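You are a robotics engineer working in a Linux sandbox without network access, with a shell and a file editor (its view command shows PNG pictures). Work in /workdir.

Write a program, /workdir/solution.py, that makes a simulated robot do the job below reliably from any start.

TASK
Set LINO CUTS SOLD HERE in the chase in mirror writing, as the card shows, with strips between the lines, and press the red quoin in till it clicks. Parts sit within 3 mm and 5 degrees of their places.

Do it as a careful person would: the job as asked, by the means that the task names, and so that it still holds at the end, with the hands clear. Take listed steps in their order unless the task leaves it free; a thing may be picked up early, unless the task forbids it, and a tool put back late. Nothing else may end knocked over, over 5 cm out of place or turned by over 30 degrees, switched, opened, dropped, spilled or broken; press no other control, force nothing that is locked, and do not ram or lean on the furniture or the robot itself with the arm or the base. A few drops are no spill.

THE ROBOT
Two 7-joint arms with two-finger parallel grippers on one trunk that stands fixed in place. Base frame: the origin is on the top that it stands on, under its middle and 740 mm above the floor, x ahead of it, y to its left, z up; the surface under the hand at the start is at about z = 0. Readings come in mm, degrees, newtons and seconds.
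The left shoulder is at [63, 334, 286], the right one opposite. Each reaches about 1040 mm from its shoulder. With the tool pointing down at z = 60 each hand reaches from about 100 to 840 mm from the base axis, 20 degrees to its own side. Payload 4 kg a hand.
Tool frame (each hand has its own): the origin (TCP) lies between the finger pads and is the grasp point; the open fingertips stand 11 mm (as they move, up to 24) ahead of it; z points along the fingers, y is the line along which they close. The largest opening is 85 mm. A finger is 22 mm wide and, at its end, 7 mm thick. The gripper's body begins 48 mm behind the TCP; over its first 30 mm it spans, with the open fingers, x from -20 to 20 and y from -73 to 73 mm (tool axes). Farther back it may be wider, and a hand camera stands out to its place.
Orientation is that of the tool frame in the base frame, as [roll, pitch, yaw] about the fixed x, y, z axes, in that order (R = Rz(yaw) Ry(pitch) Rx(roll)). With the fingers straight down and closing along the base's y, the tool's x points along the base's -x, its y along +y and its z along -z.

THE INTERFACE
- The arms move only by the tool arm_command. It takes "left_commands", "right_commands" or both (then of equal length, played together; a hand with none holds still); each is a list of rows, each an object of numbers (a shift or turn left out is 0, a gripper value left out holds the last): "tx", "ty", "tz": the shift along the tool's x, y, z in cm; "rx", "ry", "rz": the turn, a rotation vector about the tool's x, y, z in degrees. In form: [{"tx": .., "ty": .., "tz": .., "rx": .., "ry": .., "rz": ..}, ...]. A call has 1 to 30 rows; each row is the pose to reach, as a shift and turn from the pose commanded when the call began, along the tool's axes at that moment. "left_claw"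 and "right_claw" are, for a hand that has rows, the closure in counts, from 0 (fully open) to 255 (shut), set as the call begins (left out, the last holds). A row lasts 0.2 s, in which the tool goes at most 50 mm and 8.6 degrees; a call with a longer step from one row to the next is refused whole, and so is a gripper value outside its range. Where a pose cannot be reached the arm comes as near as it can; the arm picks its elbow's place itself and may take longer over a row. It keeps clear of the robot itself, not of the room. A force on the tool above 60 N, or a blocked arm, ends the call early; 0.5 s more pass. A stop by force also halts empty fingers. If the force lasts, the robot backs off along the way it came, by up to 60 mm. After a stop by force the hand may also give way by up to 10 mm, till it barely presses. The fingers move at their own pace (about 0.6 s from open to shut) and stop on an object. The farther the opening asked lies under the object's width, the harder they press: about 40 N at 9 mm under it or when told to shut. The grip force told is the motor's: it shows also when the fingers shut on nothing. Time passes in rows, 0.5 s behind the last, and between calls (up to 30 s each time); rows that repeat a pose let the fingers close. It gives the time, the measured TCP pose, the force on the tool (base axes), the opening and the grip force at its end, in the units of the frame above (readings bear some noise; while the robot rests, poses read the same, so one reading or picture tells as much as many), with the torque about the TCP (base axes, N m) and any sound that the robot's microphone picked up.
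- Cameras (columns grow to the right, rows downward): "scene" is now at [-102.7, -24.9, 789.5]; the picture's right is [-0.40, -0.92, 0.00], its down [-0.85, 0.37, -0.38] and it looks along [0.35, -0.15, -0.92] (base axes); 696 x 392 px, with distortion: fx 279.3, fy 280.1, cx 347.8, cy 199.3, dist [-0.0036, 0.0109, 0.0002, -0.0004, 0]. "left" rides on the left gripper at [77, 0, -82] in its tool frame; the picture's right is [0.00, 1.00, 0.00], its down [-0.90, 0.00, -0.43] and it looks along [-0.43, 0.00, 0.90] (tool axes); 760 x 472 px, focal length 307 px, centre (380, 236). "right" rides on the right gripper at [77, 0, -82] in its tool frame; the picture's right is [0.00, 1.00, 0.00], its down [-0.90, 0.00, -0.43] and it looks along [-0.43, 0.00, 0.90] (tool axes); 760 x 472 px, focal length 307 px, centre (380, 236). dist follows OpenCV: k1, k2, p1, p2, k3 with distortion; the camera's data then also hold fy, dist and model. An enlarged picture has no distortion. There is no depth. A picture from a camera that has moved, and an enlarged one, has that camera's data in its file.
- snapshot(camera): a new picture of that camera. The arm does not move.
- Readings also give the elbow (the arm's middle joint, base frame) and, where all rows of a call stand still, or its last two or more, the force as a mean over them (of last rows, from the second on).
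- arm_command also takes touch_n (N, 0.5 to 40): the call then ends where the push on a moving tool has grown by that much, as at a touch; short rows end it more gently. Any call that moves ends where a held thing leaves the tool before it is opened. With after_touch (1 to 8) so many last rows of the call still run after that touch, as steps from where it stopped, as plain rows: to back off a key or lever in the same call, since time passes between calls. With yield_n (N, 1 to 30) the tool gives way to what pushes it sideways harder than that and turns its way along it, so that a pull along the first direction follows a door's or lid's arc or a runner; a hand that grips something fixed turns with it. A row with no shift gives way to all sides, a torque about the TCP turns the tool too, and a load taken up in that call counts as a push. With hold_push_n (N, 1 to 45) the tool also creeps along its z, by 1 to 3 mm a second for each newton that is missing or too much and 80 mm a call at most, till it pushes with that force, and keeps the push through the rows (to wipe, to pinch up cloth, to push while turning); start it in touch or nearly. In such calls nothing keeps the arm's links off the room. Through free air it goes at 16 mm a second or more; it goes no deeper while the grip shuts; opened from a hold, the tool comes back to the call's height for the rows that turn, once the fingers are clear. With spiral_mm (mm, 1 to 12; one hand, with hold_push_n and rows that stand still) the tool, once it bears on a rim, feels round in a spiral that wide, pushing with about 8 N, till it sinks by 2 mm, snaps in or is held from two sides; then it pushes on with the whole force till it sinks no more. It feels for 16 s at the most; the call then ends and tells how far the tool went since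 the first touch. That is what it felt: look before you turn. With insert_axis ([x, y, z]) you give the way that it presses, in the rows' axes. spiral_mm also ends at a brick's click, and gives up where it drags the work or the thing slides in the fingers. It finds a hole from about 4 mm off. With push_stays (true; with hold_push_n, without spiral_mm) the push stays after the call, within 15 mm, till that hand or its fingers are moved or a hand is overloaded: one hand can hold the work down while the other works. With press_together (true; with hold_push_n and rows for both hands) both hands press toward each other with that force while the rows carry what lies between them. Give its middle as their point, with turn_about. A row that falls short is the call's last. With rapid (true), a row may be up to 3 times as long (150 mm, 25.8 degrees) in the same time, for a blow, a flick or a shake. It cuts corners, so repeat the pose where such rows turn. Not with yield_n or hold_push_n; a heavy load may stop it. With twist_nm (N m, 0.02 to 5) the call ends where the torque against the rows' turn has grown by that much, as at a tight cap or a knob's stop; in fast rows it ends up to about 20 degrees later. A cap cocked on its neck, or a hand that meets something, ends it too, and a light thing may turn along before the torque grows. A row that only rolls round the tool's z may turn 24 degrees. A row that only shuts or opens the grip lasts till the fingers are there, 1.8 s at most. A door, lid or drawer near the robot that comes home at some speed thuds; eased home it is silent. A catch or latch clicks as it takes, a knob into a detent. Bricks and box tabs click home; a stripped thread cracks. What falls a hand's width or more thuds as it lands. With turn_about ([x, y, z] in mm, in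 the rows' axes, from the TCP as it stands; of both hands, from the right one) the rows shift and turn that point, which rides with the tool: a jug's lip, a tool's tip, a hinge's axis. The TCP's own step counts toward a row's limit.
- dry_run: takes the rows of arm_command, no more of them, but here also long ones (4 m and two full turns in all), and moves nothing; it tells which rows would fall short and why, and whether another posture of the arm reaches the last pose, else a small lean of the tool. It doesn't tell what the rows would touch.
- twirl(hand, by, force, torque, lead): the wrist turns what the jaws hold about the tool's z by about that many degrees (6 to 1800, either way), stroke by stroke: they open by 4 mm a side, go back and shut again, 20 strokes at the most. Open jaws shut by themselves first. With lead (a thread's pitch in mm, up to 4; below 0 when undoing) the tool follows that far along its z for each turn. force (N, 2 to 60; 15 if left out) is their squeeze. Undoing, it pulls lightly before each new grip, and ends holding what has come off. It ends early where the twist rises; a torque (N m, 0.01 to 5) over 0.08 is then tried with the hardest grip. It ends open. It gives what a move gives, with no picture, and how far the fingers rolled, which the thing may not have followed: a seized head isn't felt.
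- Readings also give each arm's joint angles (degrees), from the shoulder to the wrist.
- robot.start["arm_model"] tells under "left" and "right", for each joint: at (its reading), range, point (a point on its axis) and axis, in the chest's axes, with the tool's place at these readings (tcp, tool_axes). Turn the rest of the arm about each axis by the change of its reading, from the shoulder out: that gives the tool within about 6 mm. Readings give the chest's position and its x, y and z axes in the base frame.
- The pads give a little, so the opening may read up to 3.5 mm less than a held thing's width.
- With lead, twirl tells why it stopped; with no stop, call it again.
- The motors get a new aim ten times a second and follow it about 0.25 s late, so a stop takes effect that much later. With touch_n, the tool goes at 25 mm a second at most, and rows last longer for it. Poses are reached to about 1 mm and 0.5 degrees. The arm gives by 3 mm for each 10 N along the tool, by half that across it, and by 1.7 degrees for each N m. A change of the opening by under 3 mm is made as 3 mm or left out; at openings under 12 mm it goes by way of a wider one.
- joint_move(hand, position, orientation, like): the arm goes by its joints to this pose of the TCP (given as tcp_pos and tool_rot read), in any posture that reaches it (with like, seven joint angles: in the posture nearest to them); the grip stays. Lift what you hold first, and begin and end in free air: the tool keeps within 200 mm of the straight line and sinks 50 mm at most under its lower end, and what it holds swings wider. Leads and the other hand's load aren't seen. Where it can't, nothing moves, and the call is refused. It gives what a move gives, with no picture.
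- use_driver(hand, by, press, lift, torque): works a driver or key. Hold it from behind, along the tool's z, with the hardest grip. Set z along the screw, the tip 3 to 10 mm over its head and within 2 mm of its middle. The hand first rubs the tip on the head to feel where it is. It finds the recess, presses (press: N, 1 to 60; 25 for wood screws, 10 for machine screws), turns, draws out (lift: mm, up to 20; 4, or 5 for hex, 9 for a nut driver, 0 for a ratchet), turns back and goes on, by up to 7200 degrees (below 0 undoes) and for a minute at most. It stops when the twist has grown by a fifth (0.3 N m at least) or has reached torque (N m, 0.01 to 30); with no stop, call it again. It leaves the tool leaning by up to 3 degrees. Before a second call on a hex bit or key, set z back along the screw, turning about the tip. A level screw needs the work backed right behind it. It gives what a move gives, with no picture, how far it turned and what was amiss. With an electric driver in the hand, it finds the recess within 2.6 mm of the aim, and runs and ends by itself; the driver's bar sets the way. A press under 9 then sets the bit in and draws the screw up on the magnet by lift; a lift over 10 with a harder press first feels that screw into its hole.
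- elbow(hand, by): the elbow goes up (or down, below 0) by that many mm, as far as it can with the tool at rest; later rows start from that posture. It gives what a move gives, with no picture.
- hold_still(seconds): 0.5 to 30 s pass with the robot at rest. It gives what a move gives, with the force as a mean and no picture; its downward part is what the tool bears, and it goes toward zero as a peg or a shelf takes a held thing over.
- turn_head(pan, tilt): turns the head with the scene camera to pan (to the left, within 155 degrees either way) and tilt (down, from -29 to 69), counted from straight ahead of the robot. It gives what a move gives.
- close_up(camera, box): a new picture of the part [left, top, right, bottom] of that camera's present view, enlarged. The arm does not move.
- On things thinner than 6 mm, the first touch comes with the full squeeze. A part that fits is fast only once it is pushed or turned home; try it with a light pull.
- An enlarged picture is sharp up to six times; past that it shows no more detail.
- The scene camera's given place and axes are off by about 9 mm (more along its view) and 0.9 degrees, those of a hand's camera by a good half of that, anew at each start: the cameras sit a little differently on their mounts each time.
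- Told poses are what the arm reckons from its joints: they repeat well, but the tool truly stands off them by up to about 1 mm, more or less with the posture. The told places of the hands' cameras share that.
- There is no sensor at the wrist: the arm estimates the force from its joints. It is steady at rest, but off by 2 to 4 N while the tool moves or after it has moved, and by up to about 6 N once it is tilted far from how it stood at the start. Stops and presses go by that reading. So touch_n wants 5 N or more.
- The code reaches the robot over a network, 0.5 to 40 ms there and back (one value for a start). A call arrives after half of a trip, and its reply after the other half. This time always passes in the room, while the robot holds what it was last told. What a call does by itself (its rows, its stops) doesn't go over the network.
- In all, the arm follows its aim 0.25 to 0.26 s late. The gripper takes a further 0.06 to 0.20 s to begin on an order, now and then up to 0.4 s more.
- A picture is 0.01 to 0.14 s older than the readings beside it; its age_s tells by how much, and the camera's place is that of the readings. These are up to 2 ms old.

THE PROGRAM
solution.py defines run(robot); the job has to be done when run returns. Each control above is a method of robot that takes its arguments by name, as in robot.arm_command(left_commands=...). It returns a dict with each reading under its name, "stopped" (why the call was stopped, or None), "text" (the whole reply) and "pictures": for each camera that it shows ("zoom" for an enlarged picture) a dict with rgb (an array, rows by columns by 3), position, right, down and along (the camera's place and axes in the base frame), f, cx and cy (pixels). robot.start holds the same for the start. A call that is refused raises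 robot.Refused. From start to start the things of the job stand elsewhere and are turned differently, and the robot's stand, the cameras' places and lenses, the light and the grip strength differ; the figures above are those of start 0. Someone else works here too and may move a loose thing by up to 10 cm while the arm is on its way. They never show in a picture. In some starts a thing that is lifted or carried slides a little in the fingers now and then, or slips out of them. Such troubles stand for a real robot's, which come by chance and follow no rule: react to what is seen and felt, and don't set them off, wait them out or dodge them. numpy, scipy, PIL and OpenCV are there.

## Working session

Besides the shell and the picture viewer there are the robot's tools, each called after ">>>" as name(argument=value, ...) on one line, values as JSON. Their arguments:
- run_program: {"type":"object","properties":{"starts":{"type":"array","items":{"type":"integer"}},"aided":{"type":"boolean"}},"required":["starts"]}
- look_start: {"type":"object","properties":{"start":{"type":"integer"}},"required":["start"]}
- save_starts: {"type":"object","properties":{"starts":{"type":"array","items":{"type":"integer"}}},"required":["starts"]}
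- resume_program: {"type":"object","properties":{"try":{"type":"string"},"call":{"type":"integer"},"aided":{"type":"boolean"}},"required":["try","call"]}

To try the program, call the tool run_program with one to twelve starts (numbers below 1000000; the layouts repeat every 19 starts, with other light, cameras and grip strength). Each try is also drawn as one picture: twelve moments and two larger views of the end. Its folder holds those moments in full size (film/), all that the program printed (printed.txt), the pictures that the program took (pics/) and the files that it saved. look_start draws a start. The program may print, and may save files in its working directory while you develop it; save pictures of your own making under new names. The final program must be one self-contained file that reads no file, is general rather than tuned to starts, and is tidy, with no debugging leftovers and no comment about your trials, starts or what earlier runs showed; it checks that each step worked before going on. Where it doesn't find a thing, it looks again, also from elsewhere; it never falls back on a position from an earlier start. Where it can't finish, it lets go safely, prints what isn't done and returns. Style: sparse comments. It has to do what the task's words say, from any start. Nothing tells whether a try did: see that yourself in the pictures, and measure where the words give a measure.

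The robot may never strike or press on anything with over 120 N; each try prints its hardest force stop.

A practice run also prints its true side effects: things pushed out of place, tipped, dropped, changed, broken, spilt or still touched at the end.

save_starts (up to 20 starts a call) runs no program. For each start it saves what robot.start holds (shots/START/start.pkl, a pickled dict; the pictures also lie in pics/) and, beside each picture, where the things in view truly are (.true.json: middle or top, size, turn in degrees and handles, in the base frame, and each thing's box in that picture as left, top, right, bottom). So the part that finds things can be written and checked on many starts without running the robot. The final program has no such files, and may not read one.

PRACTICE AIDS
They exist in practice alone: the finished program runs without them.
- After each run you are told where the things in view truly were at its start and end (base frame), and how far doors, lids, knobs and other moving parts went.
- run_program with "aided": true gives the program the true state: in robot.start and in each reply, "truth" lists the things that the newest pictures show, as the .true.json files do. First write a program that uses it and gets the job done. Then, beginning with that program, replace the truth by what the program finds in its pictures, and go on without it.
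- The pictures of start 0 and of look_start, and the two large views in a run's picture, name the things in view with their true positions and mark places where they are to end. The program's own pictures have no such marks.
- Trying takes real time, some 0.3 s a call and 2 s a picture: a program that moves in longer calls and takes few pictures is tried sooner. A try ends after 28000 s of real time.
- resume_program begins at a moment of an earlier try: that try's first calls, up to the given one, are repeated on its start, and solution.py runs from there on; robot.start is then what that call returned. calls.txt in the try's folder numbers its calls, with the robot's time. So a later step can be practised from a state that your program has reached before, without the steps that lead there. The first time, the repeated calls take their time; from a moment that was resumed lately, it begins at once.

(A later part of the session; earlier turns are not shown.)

>>> run_program(starts=[389,390,391,392,393,394,395,396,406,407,404,402])

```text
start 389: the program ran to its end; ended at 1082 s after 641 calls; force stops 0; side effects: none; picture: runs/058_start389/film.png
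truly, at the start (base frame, mm): type chase middle [496.0, 28.0, 9.0], turned 10.0 degrees; letter l block middle [569.0, -187.0, 12.0], turned 107.0 degrees; letter i block middle [715.0, 83.0, 12.0], turned -42.0 degrees; letter n block middle [326.0, -133.0, 12.0], turned -122.0 degrees; letter o block middle [917.0, 71.0, 12.0], turned -129.0 degrees; spacing strip middle [340.0, 65.0, 6.0], turned -7.0 degrees; letter c block middle [279.0, 228.0, 12.0], turned -105.0 degrees; letter u block middle [290.0, 133.0, 12.0], turned 136.0 degrees; letter t block middle [808.0, -107.0, 12.0], turned -39.0 degrees; letter s block middle [123.0, 48.0, 12.0], turned -132.0 degrees; spacing strip middle [162.0, 93.0, 6.0], turned 1.0 degrees; letter s block middle [298.0, -39.0, 12.0], turned 113.0 degrees; letter o block middle [660.0, 60.0, 12.0], turned -180.0 degrees; letter l block middle [640.0, -161.0, 12.0], turned 149.0 degrees; letter d block middle [728.0, -88.0, 12.0], turned 61.0 degrees; spacing strip middle [681.0, -11.0, 6.0], turned 34.0 degrees
truly, at the end (base frame, mm): type chase middle [496.0, 29.0, 9.0], turned 10.0 degrees; letter l block middle [523.0, 99.0, 18.0], turned 10.0 degrees; letter i block middle [503.0, 95.0, 18.0], turned -170.0 degrees; letter n block middle [480.0, 91.0, 18.0], turned -170.0 degrees; letter o block middle [515.0, 4.0, 18.0], turned -170.0 degrees; spacing strip middle [489.0, 69.0, 12.0], turned -170.0 degrees; letter c block middle [530.0, 53.0, 18.0], turned 10.0 degrees; letter u block middle [504.0, 49.0, 18.0], turned 10.0 degrees; letter t block middle [478.0, 44.0, 18.0], turned 10.0 degrees; letter s block middle [540.0, 8.0, 18.0], turned -170.0 degrees; spacing strip middle [497.0, 24.0, 12.0], turned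 10.0 degrees; letter s block middle [455.0, 40.0, 18.0], turned -170.0 degrees; letter o block middle [450.0, 86.0, 18.0], turned -170.0 degrees; letter l block middle [490.0, -1.0, 18.0], turned 10.0 degrees; letter d block middle [465.0, -5.0, 18.0], turned 10.0 degrees; spacing strip middle [505.0, -21.0, 12.0], turned 10.0 degrees
Done: the lines are set and the quoin has clicked in.
calls 641, 1029 s

start 390: the program ran to its end; ended at 1253 s after 636 calls; force stops 0; side effects: none; picture: runs/058_start390/film.png
truly, at the start (base frame, mm): type chase middle [325.0, 85.0, 9.0], turned -95.0 degrees; letter l block middle [395.0, -47.0, 12.0], turned 71.0 degrees; letter i block middle [417.0, -222.0, 12.0], turned 170.0 degrees; letter n block middle [594.0, 377.0, 12.0], turned -164.0 degrees; letter o block middle [88.0, -153.0, 12.0], turned -172.0 degrees; spacing strip middle [325.0, 223.0, 6.0], turned -44.0 degrees; letter c block middle [292.0, 440.0, 12.0], turned -94.0 degrees; letter u block middle [289.0, 346.0, 12.0], turned 116.0 degrees; letter t block middle [145.0, -213.0, 12.0], turned 97.0 degrees; letter s block middle [202.0, 366.0, 12.0], turned -1.0 degrees; spacing strip middle [421.0, 362.0, 6.0], turned -107.0 degrees; letter s block middle [374.0, 547.0, 12.0], turned 75.0 degrees; letter o block middle [296.0, -51.0, 12.0], turned 35.0 degrees; letter l block middle [101.0, 140.0, 12.0], turned 120.0 degrees; letter d block middle [365.0, -296.0, 12.0], turned 21.0 degrees; spacing strip middle [342.0, -107.0, 6.0], turned -178.0 degrees
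truly, at the end (base frame, mm): type chase middle [325.0, 85.0, 9.0], turned -95.0 degrees; letter l block middle [386.0, 41.0, 18.0], turned -95.0 degrees; letter i block middle [388.0, 61.0, 18.0], turned -95.0 degrees; letter n block middle [390.0, 85.0, 18.0], turned 85.0 degrees; letter o block middle [296.0, 72.0, 18.0], turned -95.0 degrees; spacing strip middle [320.0, 85.0, 12.0], turned 85.0 degrees; letter c block middle [340.0, 45.0, 18.0], turned -95.0 degrees; letter u block middle [342.0, 72.0, 18.0], turned -95.0 degrees; letter t block middle [344.0, 98.0, 18.0], turned -95.0 degrees; letter s block middle [294.0, 48.0, 18.0], turned -95.0 degrees; spacing strip middle [274.0, 88.0, 12.0], turned 85.0 degrees; letter s block middle [346.0, 122.0, 18.0], turned 85.0 degrees; letter o block middle [392.0, 115.0, 18.0], turned -95.0 degrees; letter l block middle [298.0, 98.0, 18.0], turned -95.0 degrees; letter d block middle [300.0, 123.0, 18.0], turned -95.0 degrees; spacing strip middle [366.0, 81.0, 12.0], turned 85.0 degrees
Done: the lines are set and the quoin has clicked in.
calls 636, 1160 s

start 391: the program ran to its end; ended at 1064 s after 600 calls; force stops 0; side effects: none; picture: runs/058_start391/film.png
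truly, at the start (base frame, mm): type chase middle [316.0, -100.0, 9.0], turned -90.0 degrees; letter l block middle [155.0, 5.0, 12.0], turned -91.0 degrees; letter i block middle [305.0, -450.0, 12.0], turned 156.0 degrees; letter n block middle [445.0, 11.0, 12.0], turned 97.0 degrees; letter o block middle [353.0, -298.0, 12.0], turned 44.0 degrees; spacing strip middle [359.0, 52.0, 6.0], turned -55.0 degrees; letter c block middle [262.0, 93.0, 12.0], turned -98.0 degrees; letter u block middle [383.0, 146.0, 12.0], turned 178.0 degrees; letter t block middle [162.0, -270.0, 12.0], turned -123.0 degrees; letter s block middle [463.0, 166.0, 12.0], turned -89.0 degrees; spacing strip middle [276.0, 210.0, 6.0], turned -178.0 degrees; letter s block middle [139.0, 259.0, 12.0], turned -93.0 degrees; letter o block middle [213.0, -472.0, 12.0], turned -69.0 degrees; letter l block middle [434.0, -201.0, 12.0], turned -39.0 degrees; letter d block middle [201.0, -219.0, 12.0], turned -84.0 degrees; spacing strip middle [289.0, -249.0, 6.0], turned -92.0 degrees
truly, at the end (base frame, mm): type chase middle [316.0, -100.0, 9.0], turned -90.0 degrees; letter l block middle [289.0, -89.0, 18.0], turned -90.0 degrees; letter i block middle [381.0, -119.0, 18.0], turned -90.0 degrees; letter n block middle [381.0, -95.0, 18.0], turned -90.0 degrees; letter o block middle [381.0, -64.0, 18.0], turned -90.0 degrees; spacing strip middle [266.0, -101.0, 12.0], turned 90.0 degrees; letter c block middle [335.0, -138.0, 18.0], turned -90.0 degrees; letter u block middle [335.0, -112.0, 18.0], turned -90.0 degrees; letter t block middle [335.0, -85.0, 18.0], turned -90.0 degrees; letter s block middle [335.0, -62.0, 18.0], turned 90.0 degrees; spacing strip middle [358.0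, -101.0, 12.0], turned 90.0 degrees; letter s block middle [289.0, -140.0, 18.0], turned 90.0 degrees; letter o block middle [289.0, -115.0, 18.0], turned 90.0 degrees; letter l block middle [381.0, -139.0, 18.0], turned -90.0 degrees; letter d block middle [289.0, -64.0, 18.0], turned -90.0 degrees; spacing strip middle [312.0, -101.0, 12.0], turned -90.0 degrees
Trying again: the strip met something on its way in.
Trying again: the C slipped out of the fingers.
Done: the lines are set and the quoin has clicked in.
calls 600, 1024 s

start 392: the program ran to its end; ended at 1002 s after 598 calls; force stops 0; side effects: none; picture: runs/058_start392/film.png
truly, at the start (base frame, mm): type chase middle [501.0, 19.0, 9.0], turned 0.0 degrees; letter l block middle [891.0, 101.0, 12.0], turned 2.0 degrees; letter i block middle [668.0, 120.0, 12.0], turned 86.0 degrees; letter n block middle [432.0, -225.0, 12.0], turned 87.0 degrees; letter o block middle [871.0, -107.0, 12.0], turned -73.0 degrees; spacing strip middle [349.0, 42.0, 6.0], turned -173.0 degrees; letter c block middle [182.0, -88.0, 12.0], turned -91.0 degrees; letter u block middle [245.0, 56.0, 12.0], turned 94.0 degrees; letter t block middle [730.0, -84.0, 12.0], turned 14.0 degrees; letter s block middle [455.0, -146.0, 12.0], turned -13.0 degrees; spacing strip middle [215.0, -25.0, 6.0], turned -33.0 degrees; letter s block middle [190.0, 56.0, 12.0], turned 135.0 degrees; letter o block middle [614.0, -127.0, 12.0], turned -174.0 degrees; letter l block middle [292.0, -16.0, 12.0], turned 164.0 degrees; letter d block middle [600.0, -43.0, 12.0], turned -100.0 degrees; spacing strip middle [664.0, 50.0, 6.0], turned 12.0 degrees
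truly, at the end (base frame, mm): type chase middle [501.0, 19.0, 9.0], turned 0.0 degrees; letter l block middle [489.0, -9.0, 18.0], turned 0.0 degrees; letter i block middle [519.0, 83.0, 18.0], turned 0.0 degrees; letter n block middle [495.0, 83.0, 18.0], turned 0.0 degrees; letter o block middle [515.0, -9.0, 18.0], turned -180.0 degrees; spacing strip middle [501.0, 60.0, 12.0], turned -180.0 degrees; letter c block middle [539.0, 37.0, 18.0], turned 0.0 degrees; letter u block middle [512.0, 37.0, 18.0], turned 0.0 degrees; letter t block middle [486.0, 37.0, 18.0], turned 0.0 degrees; letter s block middle [462.0, 37.0, 18.0], turned -180.0 degrees; spacing strip middle [501.0, 14.0, 12.0], turned -180.0 degrees; letter s block middle [540.0, -9.0, 18.0], turned -180.0 degrees; letter o block middle [465.0, 83.0, 18.0], turned -180.0 degrees; letter l block middle [539.0, 83.0, 18.0], turned 0.0 degrees; letter d block middle [463.0, -9.0, 18.0], turned 0.0 degrees; spacing strip middle [501.0, -32.0, 12.0], turned 0.0 degrees
Done: the lines are set and the quoin has clicked in.
calls 598, 976 s

start 393: the program ran to its end; ended at 1238 s after 780 calls; force stops 0; side effects: none; picture: runs/058_start393/film.png
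truly, at the start (base frame, mm): type chase middle [444.0, -205.0, 9.0], turned -42.0 degrees; letter l block middle [217.0, -173.0, 12.0], turned -28.0 degrees; letter i block middle [600.0, -241.0, 12.0], turned 96.0 degrees; letter n block middle [205.0, -44.0, 12.0], turned -153.0 degrees; letter o block middle [401.0, -525.0, 12.0], turned -80.0 degrees; spacing strip middle [291.0, -46.0, 6.0], turned -41.0 degrees; letter c block middle [198.0, -355.0, 12.0], turned 169.0 degrees; letter u block middle [293.0, 38.0, 12.0], turned -3.0 degrees; letter t block middle [466.0, -333.0, 12.0], turned -63.0 degrees; letter s block middle [362.0, -107.0, 12.0], turned 15.0 degrees; spacing strip middle [261.0, 109.0, 6.0], turned -169.0 degrees; letter s block middle [276.0, -353.0, 12.0], turned -32.0 degrees; letter o block middle [684.0, -566.0, 12.0], turned -132.0 degrees; letter l block middle [595.0, -592.0, 12.0], turned -78.0 degrees; letter d block middle [513.0, -517.0, 12.0], turned 50.0 degrees; spacing strip middle [583.0, -300.0, 6.0], turned -43.0 degrees
truly, at the end (base frame, mm): type chase middle [444.0, -205.0, 9.0], turned -42.0 degrees; letter l block middle [417.0, -218.0, 18.0], turned -42.0 degrees; letter i block middle [500.0, -169.0, 18.0], turned -42.0 degrees; letter n block middle [482.0, -153.0, 18.0], turned 138.0 degrees; letter o block middle [460.0, -133.0, 18.0], turned 138.0 degrees; spacing strip middle [441.0, -209.0, 12.0], turned -42.0 degrees; letter c block middle [484.0, -216.0, 18.0], turned -42.0 degrees; letter u block middle [465.0, -199.0, 18.0], turned -42.0 degrees; letter t block middle [445.0, -181.0, 18.0], turned -42.0 degrees; letter s block middle [427.0, -166.0, 18.0], turned 138.0 degrees; spacing strip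 middle [411.0, -243.0, 12.0], turned 138.0 degrees; letter s block middle [455.0, -252.0, 18.0], turned -42.0 degrees; letter o block middle [436.0, -235.0, 18.0], turned 138.0 degrees; letter l block middle [515.0, -182.0, 18.0], turned -42.0 degrees; letter d block middle [398.0, -201.0, 18.0], turned -42.0 degrees; spacing strip middle [472.0, -174.0, 12.0], turned 138.0 degrees
Trying again: the quoin slipped out of the fingers.
Trying again: the quoin slipped out of the fingers.
Trying again: the quoin slipped out of the fingers.
Done: the lines are set and the quoin has clicked in.
calls 780, 1193 s

start 394: the program ran to its end; ended at 1154 s after 615 calls; force stops 0; side effects: none; picture: runs/058_start394/film.png
truly, at the start (base frame, mm): type chase middle [266.0, 150.0, 9.0], turned -90.0 degrees; letter l block middle [180.0, -117.0, 12.0], turned 114.0 degrees; letter i block middle [235.0, -120.0, 12.0], turned 131.0 degrees; letter n block middle [317.0, 390.0, 12.0], turned 147.0 degrees; letter o block middle [256.0, -242.0, 12.0], turned 110.0 degrees; spacing strip middle [324.0, 280.0, 6.0], turned -124.0 degrees; letter c block middle [200.0, -8.0, 12.0], turned 73.0 degrees; letter u block middle [281.0, 551.0, 12.0], turned 129.0 degrees; letter t block middle [398.0, -146.0, 12.0], turned 96.0 degrees; letter s block middle [419.0, 318.0, 12.0], turned 125.0 degrees; spacing strip middle [322.0, 467.0, 6.0], turned 145.0 degrees; letter s block middle [239.0, 262.0, 12.0], turned 155.0 degrees; letter o block middle [228.0, 40.0, 12.0], turned -82.0 degrees; letter l block middle [114.0, -24.0, 12.0], turned -99.0 degrees; letter d block middle [154.0, -181.0, 12.0], turned 83.0 degrees; spacing strip middle [278.0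, -36.0, 6.0], turned -98.0 degrees
truly, at the end (base frame, mm): type chase middle [267.0, 150.0, 9.0], turned -90.0 degrees; letter l block middle [331.0, 111.0, 18.0], turned -90.0 degrees; letter i block middle [331.0, 131.0, 18.0], turned -90.0 degrees; letter n block middle [331.0, 155.0, 18.0], turned -90.0 degrees; letter o block middle [239.0, 135.0, 18.0], turned -90.0 degrees; spacing strip middle [308.0, 150.0, 12.0], turned -90.0 degrees; letter c block middle [285.0, 112.0, 18.0], turned -90.0 degrees; letter u block middle [285.0, 138.0, 18.0], turned -90.0 degrees; letter t block middle [285.0, 165.0, 18.0], turned -90.0 degrees; letter s block middle [239.0, 110.0, 18.0], turned -90.0 degrees; spacing strip middle [216.0, 150.0, 12.0], turned 90.0 degrees; letter s block middle [285.0, 189.0, 18.0], turned -90.0 degrees; letter o block middle [331.0, 186.0, 18.0], turned -90.0 degrees; letter l block middle [239.0, 161.0, 18.0], turned -90.0 degrees; letter d block middle [239.0, 186.0, 18.0], turned -90.0 degrees; spacing strip middle [262.0, 150.0, 12.0], turned 90.0 degrees
Trying again: the L does not sit well in the fingers.
Done: the lines are set and the quoin has clicked in.
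calls 615, 1073 s

start 395: the program ran to its end; ended at 1189 s after 639 calls; force stops 0; side effects: none; picture: runs/058_start395/film.png
truly, at the start (base frame, mm): type chase middle [340.0, -153.0, 9.0], turned -90.0 degrees; letter i block middle [226.0, -257.0, 12.0], turned -148.0 degrees; letter n block middle [266.0, 2.0, 12.0], turned 138.0 degrees; letter o block middle [248.0, -375.0, 12.0], turned -44.0 degrees; spacing strip middle [361.0, 31.0, 6.0], turned -102.0 degrees; letter c block middle [119.0, -127.0, 12.0], turned 79.0 degrees; letter u block middle [223.0, 61.0, 12.0], turned -102.0 degrees; letter t block middle [444.0, -273.0, 12.0], turned -120.0 degrees; letter s block middle [174.0, 134.0, 12.0], turned 152.0 degrees; spacing strip middle [382.0, 175.0, 6.0], turned 60.0 degrees; letter s block middle [205.0, 258.0, 12.0], turned -124.0 degrees; letter o block middle [331.0, -567.0, 12.0], turned 122.0 degrees; letter l block middle [457.0, -52.0, 12.0], turned -48.0 degrees; letter d block middle [345.0, -263.0, 12.0], turned 19.0 degrees; spacing strip middle [393.0, -289.0, 6.0], turned -93.0 degrees; letter h block middle [442.0, 37.0, 12.0], turned 80.0 degrees
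truly, at the end (base frame, mm): type chase middle [340.0, -153.0, 9.0], turned -90.0 degrees; letter l block middle [313.0, -142.0, 18.0], turned -90.0 degrees; letter i block middle [405.0, -172.0, 18.0], turned 90.0 degrees; letter n block middle [405.0, -148.0, 18.0], turned -90.0 degrees; letter o block middle [313.0, -168.0, 18.0], turned 90.0 degrees; spacing strip middle [382.0, -153.0, 12.0], turned 90.0 degrees; letter c block middle [359.0, -191.0, 18.0], turned -90.0 degrees; letter u block middle [359.0, -165.0, 18.0], turned -90.0 degrees; letter t block middle [359.0, -138.0, 18.0], turned -90.0 degrees; letter s block middle [358.0, -115.0, 18.0], turned -90.0 degrees; spacing strip middle [336.0, -153.0, 12.0], turned -90.0 degrees; letter s block middle [313.0, -193.0, 18.0], turned 90.0 degrees; letter o block middle [404.0, -118.0, 18.0], turned -90.0 degrees; letter l block middle [405.0, -192.0, 18.0], turned -90.0 degrees; letter d block middle [312.0, -117.0, 18.0], turned -90.0 degrees; spacing strip middle [290.0, -154.0, 12.0], turned 90.0 degrees
Done: the lines are set and the quoin has clicked in.
calls 639, 1145 s

start 396: the program ran to its end; ended at 1313 s after 732 calls; force stops 0; side effects: none; picture: runs/058_start396/film.png
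truly, at the start (base frame, mm): type chase middle [321.0, 138.0, 9.0], turned -97.0 degrees; letter l block middle [190.0, -42.0, 12.0], turned 82.0 degrees; letter i block middle [230.0, -139.0, 12.0], turned 22.0 degrees; letter n block middle [288.0, 293.0, 12.0], turned 9.0 degrees; letter o block middle [315.0, -339.0, 12.0], turned 2.0 degrees; spacing strip middle [360.0, 318.0, 6.0], turned -100.0 degrees; letter c block middle [307.0, 464.0, 12.0], turned -170.0 degrees; letter u block middle [459.0, 261.0, 12.0], turned -40.0 degrees; letter t block middle [188.0, -193.0, 12.0], turned -129.0 degrees; spacing strip middle [437.0, 434.0, 6.0], turned 55.0 degrees; letter s block middle [321.0, 403.0, 12.0], turned -71.0 degrees; letter o block middle [117.0, -139.0, 12.0], turned -111.0 degrees; letter l block middle [285.0, -31.0, 12.0], turned -18.0 degrees; letter d block middle [370.0, -292.0, 12.0], turned -179.0 degrees; spacing strip middle [432.0, -38.0, 6.0], turned 177.0 degrees; letter h block middle [234.0, 363.0, 12.0], turned -91.0 degrees
truly, at the end (base frame, mm): type chase middle [321.0, 138.0, 9.0], turned -97.0 degrees; letter l block middle [295.0, 153.0, 18.0], turned -97.0 degrees; letter i block middle [383.0, 112.0, 18.0], turned -97.0 degrees; letter n block middle [385.0, 136.0, 18.0], turned -97.0 degrees; letter o block middle [389.0, 166.0, 18.0], turned 83.0 degrees; spacing strip middle [270.0, 144.0, 12.0], turned -97.0 degrees; letter c block middle [335.0, 98.0, 18.0], turned -97.0 degrees; letter u block middle [338.0, 125.0, 18.0], turned -97.0 degrees; letter t block middle [341.0, 151.0, 18.0], turned -97.0 degrees; letter s block middle [289.0, 102.0, 18.0], turned -97.0 degrees; spacing strip middle [316.0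, 139.0, 12.0], turned -97.0 degrees; letter s block middle [343.0, 174.0, 18.0], turned 83.0 degrees; letter o block middle [292.0, 127.0, 18.0], turned 83.0 degrees; letter l block middle [380.0, 93.0, 18.0], turned -97.0 degrees; letter d block middle [298.0, 178.0, 18.0], turned -97.0 degrees; spacing strip middle [362.0, 133.0, 12.0], turned -97.0 degrees
Trying again: the I slipped out of the fingers.
Trying again: the strip slipped out of the fingers.
Done: the lines are set and the quoin has clicked in.
calls 732, 1228 s

start 406: the program ran to its end; ended at 1059 s after 599 calls; force stops 0; side effects: none; picture: runs/058_start406/film.png
truly, at the start (base frame, mm): type chase middle [253.0, 99.0, 9.0], turned -78.0 degrees; letter l block middle [238.0, -163.0, 12.0], turned -136.0 degrees; letter i block middle [424.0, -273.0, 12.0], turned 108.0 degrees; letter n block middle [324.0, 426.0, 12.0], turned 88.0 degrees; letter o block middle [180.0, -72.0, 12.0], turned -166.0 degrees; spacing strip middle [433.0, 179.0, 6.0], turned -99.0 degrees; letter c block middle [459.0, 273.0, 12.0], turned -162.0 degrees; letter u block middle [169.0, 296.0, 12.0], turned -116.0 degrees; letter t block middle [380.0, -165.0, 12.0], turned 132.0 degrees; letter s block middle [285.0, 247.0, 12.0], turned -130.0 degrees; spacing strip middle [382.0, 413.0, 6.0], turned -71.0 degrees; letter s block middle [225.0, 342.0, 12.0], turned -12.0 degrees; letter o block middle [53.0, -167.0, 12.0], turned 123.0 degrees; letter l block middle [351.0, 260.0, 12.0], turned -104.0 degrees; letter d block middle [116.0, -101.0, 12.0], turned -128.0 degrees; spacing strip middle [428.0, 0.0, 6.0], turned -92.0 degrees
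truly, at the end (base frame, mm): type chase middle [253.0, 99.0, 9.0], turned -78.0 degrees; letter l block middle [223.0, 104.0, 18.0], turned -78.0 degrees; letter i block middle [320.0, 94.0, 18.0], turned -78.0 degrees; letter n block middle [315.0, 117.0, 18.0], turned -78.0 degrees; letter o block middle [308.0, 147.0, 18.0], turned 102.0 degrees; spacing strip middle [248.0, 97.0, 12.0], turned -78.0 degrees; letter c block middle [279.0, 65.0, 18.0], turned -78.0 degrees; letter u block middle [273.0, 91.0, 18.0], turned -78.0 degrees; letter t block middle [268.0, 117.0, 18.0], turned -78.0 degrees; letter s block middle [263.0, 140.0, 18.0], turned 102.0 degrees; spacing strip middle [203.0, 87.0, 12.0], turned 102.0 degrees; letter s block middle [234.0, 54.0, 18.0], turned -78.0 degrees; letter o block middle [229.0, 79.0, 18.0], turned 102.0 degrees; letter l block middle [324.0, 74.0, 18.0], turned -78.0 degrees; letter d block middle [218.0, 129.0, 18.0], turned -78.0 degrees; spacing strip middle [293.0, 107.0, 12.0], turned 102.0 degrees
Done: the lines are set and the quoin has clicked in.
calls 599, 1042 s

start 407: the program ran to its end; ended at 1057 s after 163 calls; force stops 0; side effects: none; picture: runs/058_start407/film.png
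truly, at the start (base frame, mm): type chase middle [300.0, -138.0, 9.0], turned -88.0 degrees; letter i block middle [545.0, -381.0, 12.0], turned 59.0 degrees; letter n block middle [159.0, 141.0, 12.0], turned 72.0 degrees; letter o block middle [499.0, -328.0, 12.0], turned -75.0 degrees; spacing strip middle [414.0, 2.0, 6.0], turned -94.0 degrees; letter c block middle [140.0, 41.0, 12.0], turned 157.0 degrees; letter u block middle [357.0, -13.0, 12.0], turned 77.0 degrees; letter s block middle [334.0, 277.0, 12.0], turned -144.0 degrees; spacing strip middle [409.0, 138.0, 6.0], turned -80.0 degrees; letter s block middle [200.0, -254.0, 12.0], turned 92.0 degrees; letter o block middle [75.0, -232.0, 12.0], turned 12.0 degrees; letter l block middle [443.0, -297.0, 12.0], turned 91.0 degrees; letter d block middle [368.0, -371.0, 12.0], turned 24.0 degrees; spacing strip middle [260.0, -358.0, 6.0], turned -76.0 degrees; letter h block middle [313.0, -253.0, 12.0], turned 137.0 degrees; letter e block middle [256.0, -472.0, 12.0], turned -85.0 degrees
truly, at the end (base frame, mm): type chase middle [300.0, -138.0, 9.0], turned -88.0 degrees; letter l block middle [136.0, -424.0, 12.0], turned -159.0 degrees; letter i block middle [546.0, -384.0, 12.0], turned 77.0 degrees; letter n block middle [159.0, 141.0, 12.0], turned 72.0 degrees; letter o block middle [276.0, -24.0, 12.0], turned -180.0 degrees; spacing strip middle [414.0, 2.0, 6.0], turned -94.0 degrees; letter c block middle [140.0, 41.0, 12.0], turned 157.0 degrees; letter u block middle [357.0, -13.0, 12.0], turned 77.0 degrees; letter t block middle [189.0, -435.0, 12.0], turned 53.0 degrees; letter s block middle [334.0, 277.0, 12.0], turned -144.0 degrees; spacing strip middle [409.0, 138.0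, 6.0], turned -80.0 degrees; letter s block middle [200.0, -254.0, 12.0], turned 92.0 degrees; letter o block middle [75.0, -232.0, 12.0], turned 12.0 degrees; letter l block middle [366.0, -174.0, 18.0], turned -89.0 degrees; letter d block middle [368.0, -371.0, 12.0], turned 24.0 degrees; spacing strip middle [260.0, -358.0, 6.0], turned -76.0 degrees
Trying again: there is no way to put the I down.
Trying again: there is no way to put the I down.
Trying again: there is no way to put the I down.
Trying again: there is no way to put the I down.
Trying again: there is no way to put the I down.
Trying again: there is no way to put the I down.
Trying again: there is no way to put the I down.
Trying again: there is no way to put the I down.
Trying again: there is no way to put the I down.
Trying again: there is no way to put the I down.
Trying again: there is no way to put the I down.
Trying again: there is no way to put the I down.
Trying again: there is no way to put the I down.
Trying again: there is no way to put the I down.
Trying again: there is no way to put the I down.
Trying again: there is no way to put the I down.
Trying again: there is no way to put the I down.
Trying again: there is no way to put the I down.
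Trying again: there is no way to put the I down.
Trying again: there is no way to put the I down.
Trying again: there is no way to put the I down.
Trying again: there is no way to put the I down.
Trying again: there is no way to put the I down.
Trying again: there is no way to put the I down.
Trying again: there is no way to put the I down.
Not done: too many tries have failed. Not in place: I, N, O, strip, C, U, T, S, strip, S, O, L, D, strip, H, E, R, E, quoin.
calls 163, 2286 s

start 404: the program ran to its end; ended at 1822 s after 992 calls; force stops 0; side effects: none; picture: runs/058_start404/film.png
truly, at the start (base frame, mm): type chase middle [326.0, -312.0, 9.0], turned -94.0 degrees; letter l block middle [245.0, -458.0, 12.0], turned 52.0 degrees; letter n block middle [257.0, -3.0, 12.0], turned 76.0 degrees; letter o block middle [448.0, -457.0, 12.0], turned -44.0 degrees; spacing strip middle [411.0, -139.0, 6.0], turned 52.0 degrees; letter c block middle [115.0, -32.0, 12.0], turned -60.0 degrees; letter u block middle [251.0, -176.0, 12.0], turned 84.0 degrees; letter t block middle [226.0, -700.0, 12.0], turned -144.0 degrees; letter s block middle [241.0, 69.0, 12.0], turned -89.0 degrees; spacing strip middle [399.0, 43.0, 6.0], turned 132.0 degrees; letter s block middle [347.0, -40.0, 12.0], turned 68.0 degrees; letter o block middle [439.0, -513.0, 12.0], turned 58.0 degrees; letter l block middle [466.0, -587.0, 12.0], turned 79.0 degrees; spacing strip middle [379.0, -451.0, 6.0], turned -85.0 degrees; letter h block middle [315.0, -427.0, 12.0], turned 3.0 degrees; letter e block middle [356.0, -680.0, 12.0], turned 130.0 degrees
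truly, at the end (base frame, mm): type chase middle [326.0, -313.0, 9.0], turned -94.0 degrees; letter l block middle [388.0, -355.0, 18.0], turned -94.0 degrees; letter i block middle [389.0, -335.0, 18.0], turned -94.0 degrees; letter n block middle [391.0, -311.0, 18.0], turned -94.0 degrees; letter o block middle [298.0, -325.0, 18.0], turned 86.0 degrees; spacing strip middle [322.0, -313.0, 12.0], turned -94.0 degrees; letter c block middle [342.0, -352.0, 18.0], turned -94.0 degrees; letter u block middle [344.0, -325.0, 18.0], turned -94.0 degrees; letter t block middle [346.0, -299.0, 18.0], turned -94.0 degrees; letter s block middle [347.0, -275.0, 18.0], turned 86.0 degrees; spacing strip middle [367.0, -316.0, 12.0], turned -94.0 degrees; letter s block middle [296.0, -350.0, 18.0], turned 86.0 degrees; letter o block middle [393.0, -281.0, 18.0], turned -94.0 degrees; letter l block middle [299.0, -299.0, 18.0], turned -94.0 degrees; letter d block middle [301.0, -274.0, 18.0], turned -94.0 degrees; spacing strip middle [276.0, -310.0, 12.0], turned 86.0 degrees
Trying again: the L slipped out of the fingers.
Trying again: the U slipped out of the fingers.
Trying again: the S slipped out of the fingers.
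Trying again: the H slipped out of the fingers.
Trying again: the E slipped out of the fingers.
Done: the lines are set and the quoin has clicked in.
calls 992, 1674 s

start 402: the program ran to its end; ended at 1278 s after 643 calls; force stops 0; side effects: none; picture: runs/058_start402/film.png
truly, at the start (base frame, mm): type chase middle [329.0, -248.0, 9.0], turned -90.0 degrees; letter n block middle [147.0, -66.0, 12.0], turned 152.0 degrees; letter o block middle [435.0, -381.0, 12.0], turned -89.0 degrees; spacing strip middle [420.0, -92.0, 6.0], turned 97.0 degrees; letter c block middle [331.0, -117.0, 12.0], turned 22.0 degrees; letter u block middle [176.0, 75.0, 12.0], turned -164.0 degrees; letter t block middle [88.0, -618.0, 12.0], turned 79.0 degrees; letter s block middle [186.0, 6.0, 12.0], turned -165.0 degrees; spacing strip middle [376.0, 38.0, 6.0], turned -120.0 degrees; letter s block middle [113.0, -178.0, 12.0], turned -134.0 degrees; letter o block middle [244.0, -430.0, 12.0], turned -86.0 degrees; letter d block middle [347.0, -506.0, 12.0], turned -78.0 degrees; spacing strip middle [287.0, -353.0, 6.0], turned -163.0 degrees; letter h block middle [149.0, -283.0, 12.0], turned -88.0 degrees; letter r block middle [252.0, -82.0, 12.0], turned -62.0 degrees; letter e block middle [459.0, 98.0, 12.0], turned -126.0 degrees
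truly, at the end (base frame, mm): type chase middle [329.0, -248.0, 9.0], turned -90.0 degrees; letter l block middle [301.0, -236.0, 18.0], turned -90.0 degrees; letter i block middle [393.0, -266.0, 18.0], turned 90.0 degrees; letter n block middle [393.0, -242.0, 18.0], turned -90.0 degrees; letter o block middle [393.0, -212.0, 18.0], turned 90.0 degrees; spacing strip middle [370.0, -248.0, 12.0], turned 90.0 degrees; letter c block middle [348.0, -286.0, 18.0], turned -90.0 degrees; letter u block middle [347.0, -259.0, 18.0], turned -90.0 degrees; letter t block middle [347.0, -233.0, 18.0], turned -90.0 degrees; letter s block middle [347.0, -209.0, 18.0], turned -90.0 degrees; spacing strip middle [324.0, -248.0, 12.0], turned 90.0 degrees; letter s block middle [302.0, -287.0, 18.0], turned 90.0 degrees; letter o block middle [301.0, -262.0, 18.0], turned -90.0 degrees; letter l block middle [394.0, -286.0, 18.0], turned -90.0 degrees; letter d block middle [301.0, -211.0, 18.0], turned -90.0 degrees; spacing strip middle [278.0, -249.0, 12.0], turned 90.0 degrees
Done: the lines are set and the quoin has clicked in.
calls 643, 1229 s
```

```bash
cd /workdir; cp -r dev/src dev/src_058; L=runs/058_start407/log.txt; grep -n "get_bearings ->" $L | cut -c1-300; n=$(grep -n "fetch I" $L | head -1 | cut -d: -f1); sed -n "$n,\$p" $L | cut -c1-230 | head -90
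```

```text
38:[49 87s] get_bearings -> scene [-4.11 -7.38  6.06 -0.46  0.73  1.13] boards {'card': array([ 490., -489.,    0.,  -91.]), 'sheet': array([499., -64.,   0., -97.])} wall [750.   0.   0. -90.]
[87 147s] fetch I
[88 148s]     r 3  [365.8, -171.9, 78.2] [179.5, 0.2, 91.2] F [0.6, 0.9, -2.8] gap 38.1 q [ 17  28 -14 124  14  30  50] 
[89 150s]     r 11  [253.9, -473.9, 244.5] [179.8, -0.1, 49.2] F [-0.5, 1.3, -1.3] gap 38.1 q [-28  -5   8 124   1  61  85] 
[90 151s]     r 10  [164.1, -716.5, 378.7] [-179.8, -0.1, 15.1] F [0.2, 0.2, -1.1] gap 38.1 q [-51  12  32  81  -7  89  97] 
[91 155s] fetch O
[92 160s] approach right O [ 499.8 -327.3    0.   105. ] tool [ 496. -328.   32.  -75.    3.  -10.] open 54
[93 164s]     r 20 {'right_claw': 94} [495.7, -328.2, 74.1] [170.2, 0.1, 104.9] F [0.7, -1.3, -0.8] gap 54.0 q [ -5  31  -4 117  -2  23 108] 
[94 165s] approach -> True [ 499.4 -328.4    0.   105.1] slant 0.0
[95 165s]     r 3  [496.3, -329.5, 60.5] [170.2, 0.1, 104.8] F [-0.2, 0.2, -0.6] gap 54.0 q [ -5  33  -4 117  -1  20 108] 
[96 167s]     r 8 {'touch_n': 8} [495.5, -329.6, 32.1] [169.8, 0.2, 105.3] F [-0.1, -1.4, 0.3] gap 54.0 q [ -6  37  -4 118  -1  15 108] 
[97 168s]     r 3 {'right_claw': 201} [495.5, -329.5, 32.1] [169.8, 0.2, 105.4] F [0.2, -1.1, 0.6] gap 31.6 q [ -6  37  -4 119  -1  15 108] 
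[97 168s] put_down 
[98 169s]     r 5  [495.7, -329.8, 74.7] [169.8, 0.2, 105.4] F [-0.1, 1.2, -2.0] gap 31.6 q [ -5  31  -4 117  -3  22 110] 
[99 174s]     r 19  [453.0, -256.3, 80.0] [-176.2, -8.2, 6.8] F [0.0, 0.1, 0.2] gap 31.6 q [ 26  29  24 123 -36  27  34] 
[100 177s]     r 19  [275.4, -20.4, 75.2] [169.7, 0.3, 0.0] F [-0.5, -1.2, -1.7] gap 31.6 q [ 88  40  43 110 -26  50 -32] 
[101 179s]     elbow [ 70  35  16 110  -5  45 -52] [276.0, -20.6, 74.9] 
[102 180s]     r 4  [275.3, -21.0, 44.5] [169.7, 0.3, 0.0] F [0.0, 0.3, -0.4] gap 31.6 q [ 69  38  15 111  -6  41 -52] 
[103 182s]     r 8 {'touch_n': 6} [275.3, -20.8, 32.9] [169.7, 0.3, 0.0] F [1.4, 1.0, -0.8] gap 31.6 q [ 69  40  14 111  -6  39 -52] 
[104 183s]     r 3 {'right_claw': 125} [275.3, -20.8, 32.8] [169.7, 0.3, 0.0] F [1.4, 1.1, -0.7] gap 43.2 q [ 69  40  14 111  -6  39 -52] 
[105 184s]     r 6  [275.2, -20.6, 82.5] [169.7, 0.3, 0.0] F [0.5, 2.0, -0.8] gap 43.2 q [ 70  34  16 109  -5  46 -53] 
[105 184s] put_down -> [275. -25.   0.   0.] slant 0
[105 184s] fetch I
[106 187s]     r 15  [432.9, -409.6, 235.5] [175.5, 0.7, 7.8] F [-0.3, 0.2, 0.2] gap 43.2 q [ 12  14  26 105  -2  61  22] 
[107 189s]     r 14  [164.7, -717.3, 378.5] [180.0, -0.1, 15.0] F [0.5, 1.6, -0.4] gap 43.2 q [-36  15  53  81 -12  90 103] 
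[108 193s] fetch I
[109 203s] fetch I
[110 214s] fetch I
[111 221s] fetch I
[112 226s] approach right I [ 545.  -382.4   -0.    59.2] tool [ 543. -373.   34.   75.  -22.   -4.] open 54
[113 231s]     elbow [-52  12  30  81  -6  89  97] [164.4, -717.4, 378.6] 
[114 232s]     r 5 {'right_claw': 94} [261.0, -615.7, 326.1] [174.3, -6.2, -7.5] F [1.7, 0.2, -0.9] gap 54.3 q [-35  -1  21 104   0  68  48] 
[115 233s]     r 5 {'right_claw': 94} [367.8, -505.0, 268.2] [174.8, -17.9, -32.3] F [0.4, 0.8, -0.3] gap 54.3 q [-22  -2   1 120  11  46 -17] 
[116 234s]     r 5 {'right_claw': 94} [475.5, -392.6, 209.9] [-174.8, -27.6, -60.3] F [-0.1, 1.8, -1.7] gap 54.3 q [ 18  13  12 120  36  36 -93] 
[117 235s]     r 4 {'right_claw': 94} [529.6, -338.5, 172.6] [-166.4, -29.1, -77.4] F [1.7, 0.0, -0.3] gap 54.3 q [  35   25   23  114   36   34 -118] 
[118 236s]     elbow [  34   25   23  114   36   34 -118] [529.3, -339.0, 172.7] 
[119 237s]     r 4 {'right_claw': 94} [537.7, -360.7, 112.9] [-168.0, -22.2, -95.2] F [1.0, 1.6, -0.8] gap 54.3 q [  26   34   20  107   23   35 -120] 
[120 237s]     elbow [  26   34   20  107   22   36 -120] [537.7, -360.9, 113.1] 
[121 239s]     r 4 {'touch_n': 12, 'right_claw': 94} [543.2, -373.4, 76.0] [-169.8, -20.0, -107.0] F [-0.2, 0.0, -2.0] gap 54.3 q [  22   41   20  102   15   38 -124] 
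[122 240s]     elbow [  12   40    4  101   30   42 -137] [543.7, -372.8, 75.9] 
[123 240s] approach -> True [ 545.  -382.4   -0.    59.2] slant 0.0
[124 241s]     r 3 {'touch_n': 12} [543.8, -373.4, 62.0] [-169.9, -20.0, -107.1] F [0.6, -0.2, -0.5] gap 54.3 q [  12   42    5  102   30   40 -138] 
[125 242s]     r 8 {'touch_n': 8} [543.6, -372.9, 33.7] [-169.9, -20.0, -107.0] F [1.0, -1.4, 0.0] gap 54.3 q [  13   45    6  102   31   36 -140] 
[126 244s]     r 3 {'right_claw': 201} [543.6, -372.9, 33.7] [-169.9, -20.0, -107.0] F [0.9, -1.4, 0.3] gap 34.0 q [  13   45    6  102   31   36 -140] 
[126 244s] put_down 
[127 246s]     r 5 {'touch_n': 12} [544.2, -373.6, 76.4] [-169.9, -20.0, -107.1] F [-0.6, 1.1, -1.6] gap 34.0 q [  12   40    5  101   29   42 -136] 
[128 267s]     r 3 {'touch_n': 12} [543.6, -372.7, 89.2] [-169.9, -20.0, -107.1] F [1.5, 2.0, -1.3] gap 34.0 q [  12   39    5  101   29   43 -135] 
[128 322s] PRINT Trying again: there is no way to put the I down.
[128 322s] take_stock 
[128 322s] empty_hand 
[129 346s] put_down 
[129 404s] PRINT Trying again: there is no way to put the I down.
[129 404s] take_stock 
[129 404s] empty_hand 
[130 428s] put_down 
[130 484s] PRINT Trying again: there is no way to put the I down.
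[130 484s] take_stock 
[130 484s] empty_hand 
[131 508s] put_down 
[131 564s] PRINT Trying again: there is no way to put the I down.
[131 564s] take_stock 
[131 564s] empty_hand 
[132 589s] put_down 
[132 644s] PRINT Trying again: there is no way to put the I down.
[132 644s] take_stock 
[132 644s] empty_hand 
[133 667s] put_down 
[133 720s] PRINT Trying again: there is no way to put the I down.
[133 720s] take_stock 
[133 720s] empty_hand 
[134 744s] put_down 
[134 802s] PRINT Trying again: there is no way to put the I down.
[134 802s] take_stock 
[134 802s] empty_hand 
[135 824s] put_down 
[135 884s] PRINT Trying again: there is no way to put the I down.
[135 884s] take_stock 
[135 884s] empty_hand 
[136 908s] put_down 
[136 978s] PRINT Trying again: there is no way to put the I down.
[136 978s] take_stock 
[136 978s] empty_hand 
[137 1002s] put_down 
[137 1062s] PRINT Trying again: there is no way to put the I down.
[137 1062s] take_stock 
[137 1062s] empty_hand 
[138 1086s] put_down 
[138 1140s] PRINT Trying again: there is no way to put the I down.
[138 1140s] take_stock 
[138 1140s] empty_hand 
[139 1165s] put_down 
```

```bash
cd /workdir; L=runs/056_start388/log.txt; grep -n "get_bearings ->" $L | cut -c1-300; grep "approach.* I \|approach ->\|put_down ->\|PRINT\|fetch\|drag" $L | head -40 | cut -c1-200; cat dev/mock.py
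```

```text
37:[47 99s] get_bearings -> scene [-8.42 -3.5  -9.57 -1.88 -0.57 -0.47] boards {'card': array([ 492. , -489. ,    0. ,  -90.5]), 'sheet': array([498., -64.,   0., -97.])} wall [750.   0.   0. -90.]
[64 124s] fetch L
[70 144s] approach -> True [ 442.6 -296.2    0.    91.7] slant 0.0
[79 161s] put_down -> [275. -25.   0. 180.] slant 0
[85 171s] approach -> True [277.2 -25.9   0.  178.6] slant 0.0
[99 188s] fetch I
[103 198s] fetch O
[106 207s] approach -> True [ 499.8 -328.     0.   105.3] slant 0.0
[111 214s] PRINT Trying again: the O slipped out of the fingers.
[120 226s] fetch I
[123 235s] fetch I
[124 241s] fetch I
[125 248s] fetch I
[126 254s] fetch I
[127 259s] approach right I [ 545.6 -382.2    0.    59.2] tool [ 544. -373.   34.   75.  -22.   -4.] open 54
[136 273s] approach -> True [ 545.6 -382.2    0.    59.2] slant 0.0
[167 323s] put_down -> [275. -25.   0. -90.] slant 0
[167 323s] approach left I [275. -25.   0. -90.] tool [275. -20.  37.  90.   0.   0.] open 54
[174 336s] approach -> False [275.  -27.8   0.  -75. ] slant 0.0
[174 336s] approach left I [275.  -27.8   0.  -75. ] tool [274. -22.  37. 105.  -0.   0.] open 54
[176 338s] approach -> True [274.7 -28.1   0.  -74.9] slant 0.0
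[182 346s] PRINT Trying again: the I slipped out of the fingers.
[204 386s] fetch I
[209 405s] approach left I [383.  -93.3  18.   98. ] tool [383. -93.  56.  98.   0.   0.] open 54
[213 413s] approach -> True [383.  -93.3  18.   98. ] slant 0.0
[223 428s] put_down -> [275. -25.   0.   0.] slant 0
[223 428s] approach left I [275. -25.   0.   0.] tool [280. -25.  37.  -0.   0.   0.] open 54
[226 430s] approach -> True [274.8 -26.1   0.   -1.8] slant 0.0
[232 438s] PRINT Trying again: the I slipped out of the fingers.
[258 476s] fetch I
[262 486s] approach left I [304.9 -21.8   8.   12. ] tool [333. -16.  25.  12.  -9.  44.] open 54
[276 499s] approach -> True [304.9 -21.8   8.   12. ] slant 90.0
[293 521s] put_down -> [ 225.    0.    0. -150.] slant 0
[293 521s] approach left I [ 225.    0.    0. -150.] tool [ 220.   -3.   37. -150.    0.    0.] open 54
[298 524s] approach -> True [ 224.4    0.7    0.  -152.1] slant 0.0
[312 552s] fetch N
[320 569s] approach -> True [159.2 140.7   0.   72.6] slant 0.0
[329 583s] put_down -> [225. -25.   0.   0.] slant 0
[334 592s] approach -> True [225.3 -23.1   0.   -1.5] slant 0.0
[340 599s] PRINT Trying again: the N slipped out of the fingers.
[356 621s] approach -> True [252.6 -24.    0.  174.1] slant 0.0
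# kinematic mock: checks that planning gets through every layout
exec(open('/workdir/dev/lib.py').read())
import os
class Fake:
    def __init__(s,st):
        s.start=st; s.Refused=KeyError; s.T={h:frame(*st[h+'_tcp_pos'],*st[h+'_tool_rot'][::-1]) for h in('left','right')}; s.gap=dict(left=85.,right=85.); s.rows=0; s.calls=0; s.hold=None; s.len=s.high=s.top=0; s.carry=lambda h:False
    def reply(s):
        r=dict(stopped=None,heard='snap')
        for h,T in s.T.items():
            e,b,l,_=posture(h,T[None]); r.update({h+'_tcp_pos':T[:3,3],h+'_tool_rot':Rotation.from_matrix(T[:3,:3]).as_euler('xyz',degrees=True),h+'_finger_gap':s.gap[h],h+'_contact_force':[0,0,0],h+'_elbow':e[0],h+'_joint angles':[0]*6+[l[0]*(1 if h=='left' else -1)]})
        return r
    def arm_command(s,**k):
        h='left' if 'left_commands' in k else 'right'; rows=k[h+'_commands']; s.rows+=len(rows); s.calls+=1
        prev=np.eye(4)
        for r in rows:
            P=twist(np.array([r[x] for x in('tx','ty','tz','rx','ry','rz')])*[10,10,10,1,1,1]); d=untwist(relative(prev,P)); prev=P
            if np.linalg.norm(d[:3])>50 or np.linalg.norm(d[3:])>8.6: print('   TOO LONG',d)
        if s.carry(h):
            pts=[s.T[h][:3,3]]+[(s.T[h]@twist(np.array([r[x] for x in('tx','ty','tz','rx','ry','rz')])*[10,10,10,1,1,1]))[:3,3] for r in rows]; pts=np.array(pts)
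            s.len+=np.linalg.norm(np.diff(pts,axis=0),axis=1).sum(); s.high+=(pts[1:,2]>150).sum(); s.top=max(s.top,pts[:,2].max())
        s.T[h]=s.T[h]@P
        if h+'_claw' in k: s.gap[h]=max(np.interp(-k[h+'_claw'],-np.array((255,220,190,160,100,0)),(0,11.2,22,32,52,85.2)),s.hold or 0)
        return s.reply()
    def elbow(s,**k): return s.reply()
    def turn_head(s,**k): return s.reply()
def parts_of(s):
    d=start(s); P=[Part(k,p) for k,p in truth(s) if k in SIZE]; Q=[]
    for p in P:
        if all(apart(p.pose,q.pose)>10 for q in Q): Q.append(p)
    for h in('left','right'):
        p=d['pictures'][h]; g=white_balance(p['rgb'])
        if g is None: continue
        v=View(p,np.zeros(6),g); v.hide_fingers(frame(*d[h+'_tcp_pos'],*d[h+'_tool_rot'][::-1]),85)
        for n,q in spots(v,(np.array([-200,-850]),np.array([1100,850])),frame(5000)):
            x=identify(v,kinds_of(n),q)
            if x and all(apart(x.pose,q.pose)>20 for q in Q): Q.append(x)
    return Q
def world(s):
    f=f'/workdir/dev/world{s}.pkl'
    if not os.path.exists(f):
        d=start(s); p=d['pictures']['scene']; B={}; v=View(p,np.zeros(6),white_balance(p['rgb']),room_of(B))
        for n in BOARDS:
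            b,sc=find_board(v,n)
            if sc>.45: B[n]=b
        pickle.dump((B,find_wall(v,B),table_outline(v),[(p.kind,p.pose) for p in parts_of(s)]),open(f,'wb'))
    return pickle.load(open(f,'rb'))
QUOIN=pickle.load(open('/workdir/dev/quoins.pkl','rb')) if os.path.exists('/workdir/dev/quoins.pkl') else {}
class Blind:
    def unscreened(s,p): return np.ones(1,bool)
def hook(job,slot): pass
def mock(s,shuffle=0):
    B,W,O,parts=world(s); rob=Fake(start(s)); rob.start=dict(rob.start,**rob.reply()); job=Job(rob); room=job.room; rob.carry=lambda h: getattr(job,h).held is not None; room.boards,room.wall,room.outline=B,W,O
    room.chase=[x for k,x in truth(s) if k=='chase'][0]; room.chase=room.chase@frame(yaw=90)@frame(y=-16.3) if False else room.chase@frame(y=-16.3)
    rng=np.random.default_rng(shuffle)
    if shuffle: parts=[(k,p@frame(yaw=rng.uniform(0,360)*(k in WIDTH))) for k,p in parts]
    if s in QUOIN: parts=[p for p in parts if p[0]!='quoin']+[('quoin',frame(*QUOIN[s],0,rng.uniform(0,360)) if s!=17 else frame(770,178,0,3))]
    if shuffle%2 or s in QUOIN and s!=17: parts=[(k,p@stance(k,roll=90) if k=='quoin' else p) for k,p in parts]
    if shuffle>=10: parts=[(k,p@stances(k)[rng.integers(len(stances(k)))] if k!='quoin' and rng.random()<.3 else p) for k,p in parts]
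    log=[]; t=time.time(); globals()["LOG"]=log
    for a in job.arms: b=a.tool; a.get_clear(); a.at_rest=a.bulk(); log.append(f'{(a.tool[:3,3]-b[:3,3]).round()}')
    for a in job.arms: a.park(); log.append(f'park{state_of(a.tool)[:4].round()}')
    if 'card' not in B: B['card']=frame(*{2:(842,190),9:(847,191),12:(806,182),17:(838,195)}[s])
    for a in job.arms:
        if room.off_wall(SHOULDER[a.side])>250:
            job.use(a); off=room.chase[:3,3]-SHOULDER[a.side]; out=np.degrees(np.arctan2(off[1],off[0]))
            n=sum(a.face(room.chase[:3,3],dd,out+tt) for tt,dd in ((50, 260), (120, 190), (180, 310), (240, 190), (310, 240))); a.calibrated=n>=3; log.append(f'cal{n}')
    job.clear_hands(); room.doubt=14.; room.loose=[Part(k,p) for k,p in parts]
    job.missing=lambda: []; job.refresh=lambda v: list(room.loose); job.misplaced=lambda a,s:[]; job.see_chase=lambda v,s: room.chase; job.look_around=lambda c:None; job.find_chase_again=lambda:None
    for a in job.arms: a.camera.look=lambda:Blind(); a.see_held=lambda:None
    def tm(view):
        x,y=np.meshgrid(np.arange(-200,201)*5.+400,np.arange(-240,241)*5.); pts=np.dstack([x,y,0*x]); bare=np.zeros(x.shape,np.uint8)
        px=lambda p: np.round((np.asarray(p)[:,:2]-(-600,-1200))/5).astype(np.int32)
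        cv2.fillConvexPoly(bare,px(O),1)
        rect=lambda P,a,b,c,d: cv2.fillConvexPoly(bare,px(apply(P,[(a,c,0),(b,c,0),(b,d,0),(a,d,0)])),0)
        rect(room.chase,-68,68,-112,142); rect(frame(),-400,90,-60,60)
        for h in SHOULDER.values(): rect(frame(*h[:2]),-150,120,-70,70)
        for n,b in B.items(): rect(b,-BOARDS[n][0]/2,BOARDS[n][0]/2,0,400)
        for p in room.loose: rect(p.pose,-SIZE[p.kind][0]/2,SIZE[p.kind][0]/2,-15,15)
        return bare,pts
    globals()['table_map']=tm; job.scene.look=lambda:None
    pick=job.pick
    def pk(a,g):
        rob.hold=g.width; pick(a,g); rob.hold=None; lean=np.linalg.norm(state_of(a.tool)[4:]); log.append(a.side[0].lower()+g.part.kind[0]+(f'/{lean:.0f}' if lean>1 else ''))
    job.pick=pk
    drag=job.drag
    def dg(p):
        ac=rob.arm_command
        def touchy(**k):
            r=ac(**k); r['stopped']='touch' if k.get('touch_n')==6 and ac.__self__.T[job.active.side][2,3]<50 else None; return r
        rob.arm_command=touchy; ways=room.ways_out(p); r=drag(p); del rob.arm_command
        if r: room.loose.append(Part(p.kind,frame(*ways[0])@p.pose)); log.append('DRAG')
        return r
    job.drag=dg
    globals()['print']=lambda *a: log.append('<'+' '.join(map(str,a))+'>')
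    job.take_stock=job.empty_hand; job.survey=lambda p: (setattr(p,"sure",True),log.append("survey"))
    for slot in job.slots:
        if not any(p.kind==slot.kind for p in room.loose): room.done.append(slot); log.append('-'); continue
        job.remaining=lambda: [x for x in job.slots[job.slots.index(slot):] if x not in room.done]
        try:
            room.doubt=14.
            for _ in range(20):
                if slot not in room.done:
                    try: job.advance(slot)
                    except Trouble as e: log.append(f'<{e}>'); job.empty_hand()
            if slot not in room.done: raise Lost('loop')
        except Lost as e: log.append(f'!!!{e} {[p.pose[:2,3].round() for p in room.loose if p.kind==slot.kind]}'); room.done.append(slot); hook(job,slot); room.loose=[p for p in room.loose if p not in [p for p in room.loose if p.kind==slot.kind][:1]]; job.left.held=job.right.held=None
    del globals()['print']
    print(s,' '.join(log),f'| len {rob.len:.0f} high {rob.high} top {rob.top:.0f} rows {rob.rows} calls {rob.calls} cpu {time.time()-t:.0f}',flush=True)
if __name__=='__main__':
    for a in sys.argv[1:]:
        s,_,sh=a.partition(':')
        try: mock(int(s),int(sh or 0))
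        except Trouble as e: globals().pop('print',0); print(s,'TROUBLE',e)
```

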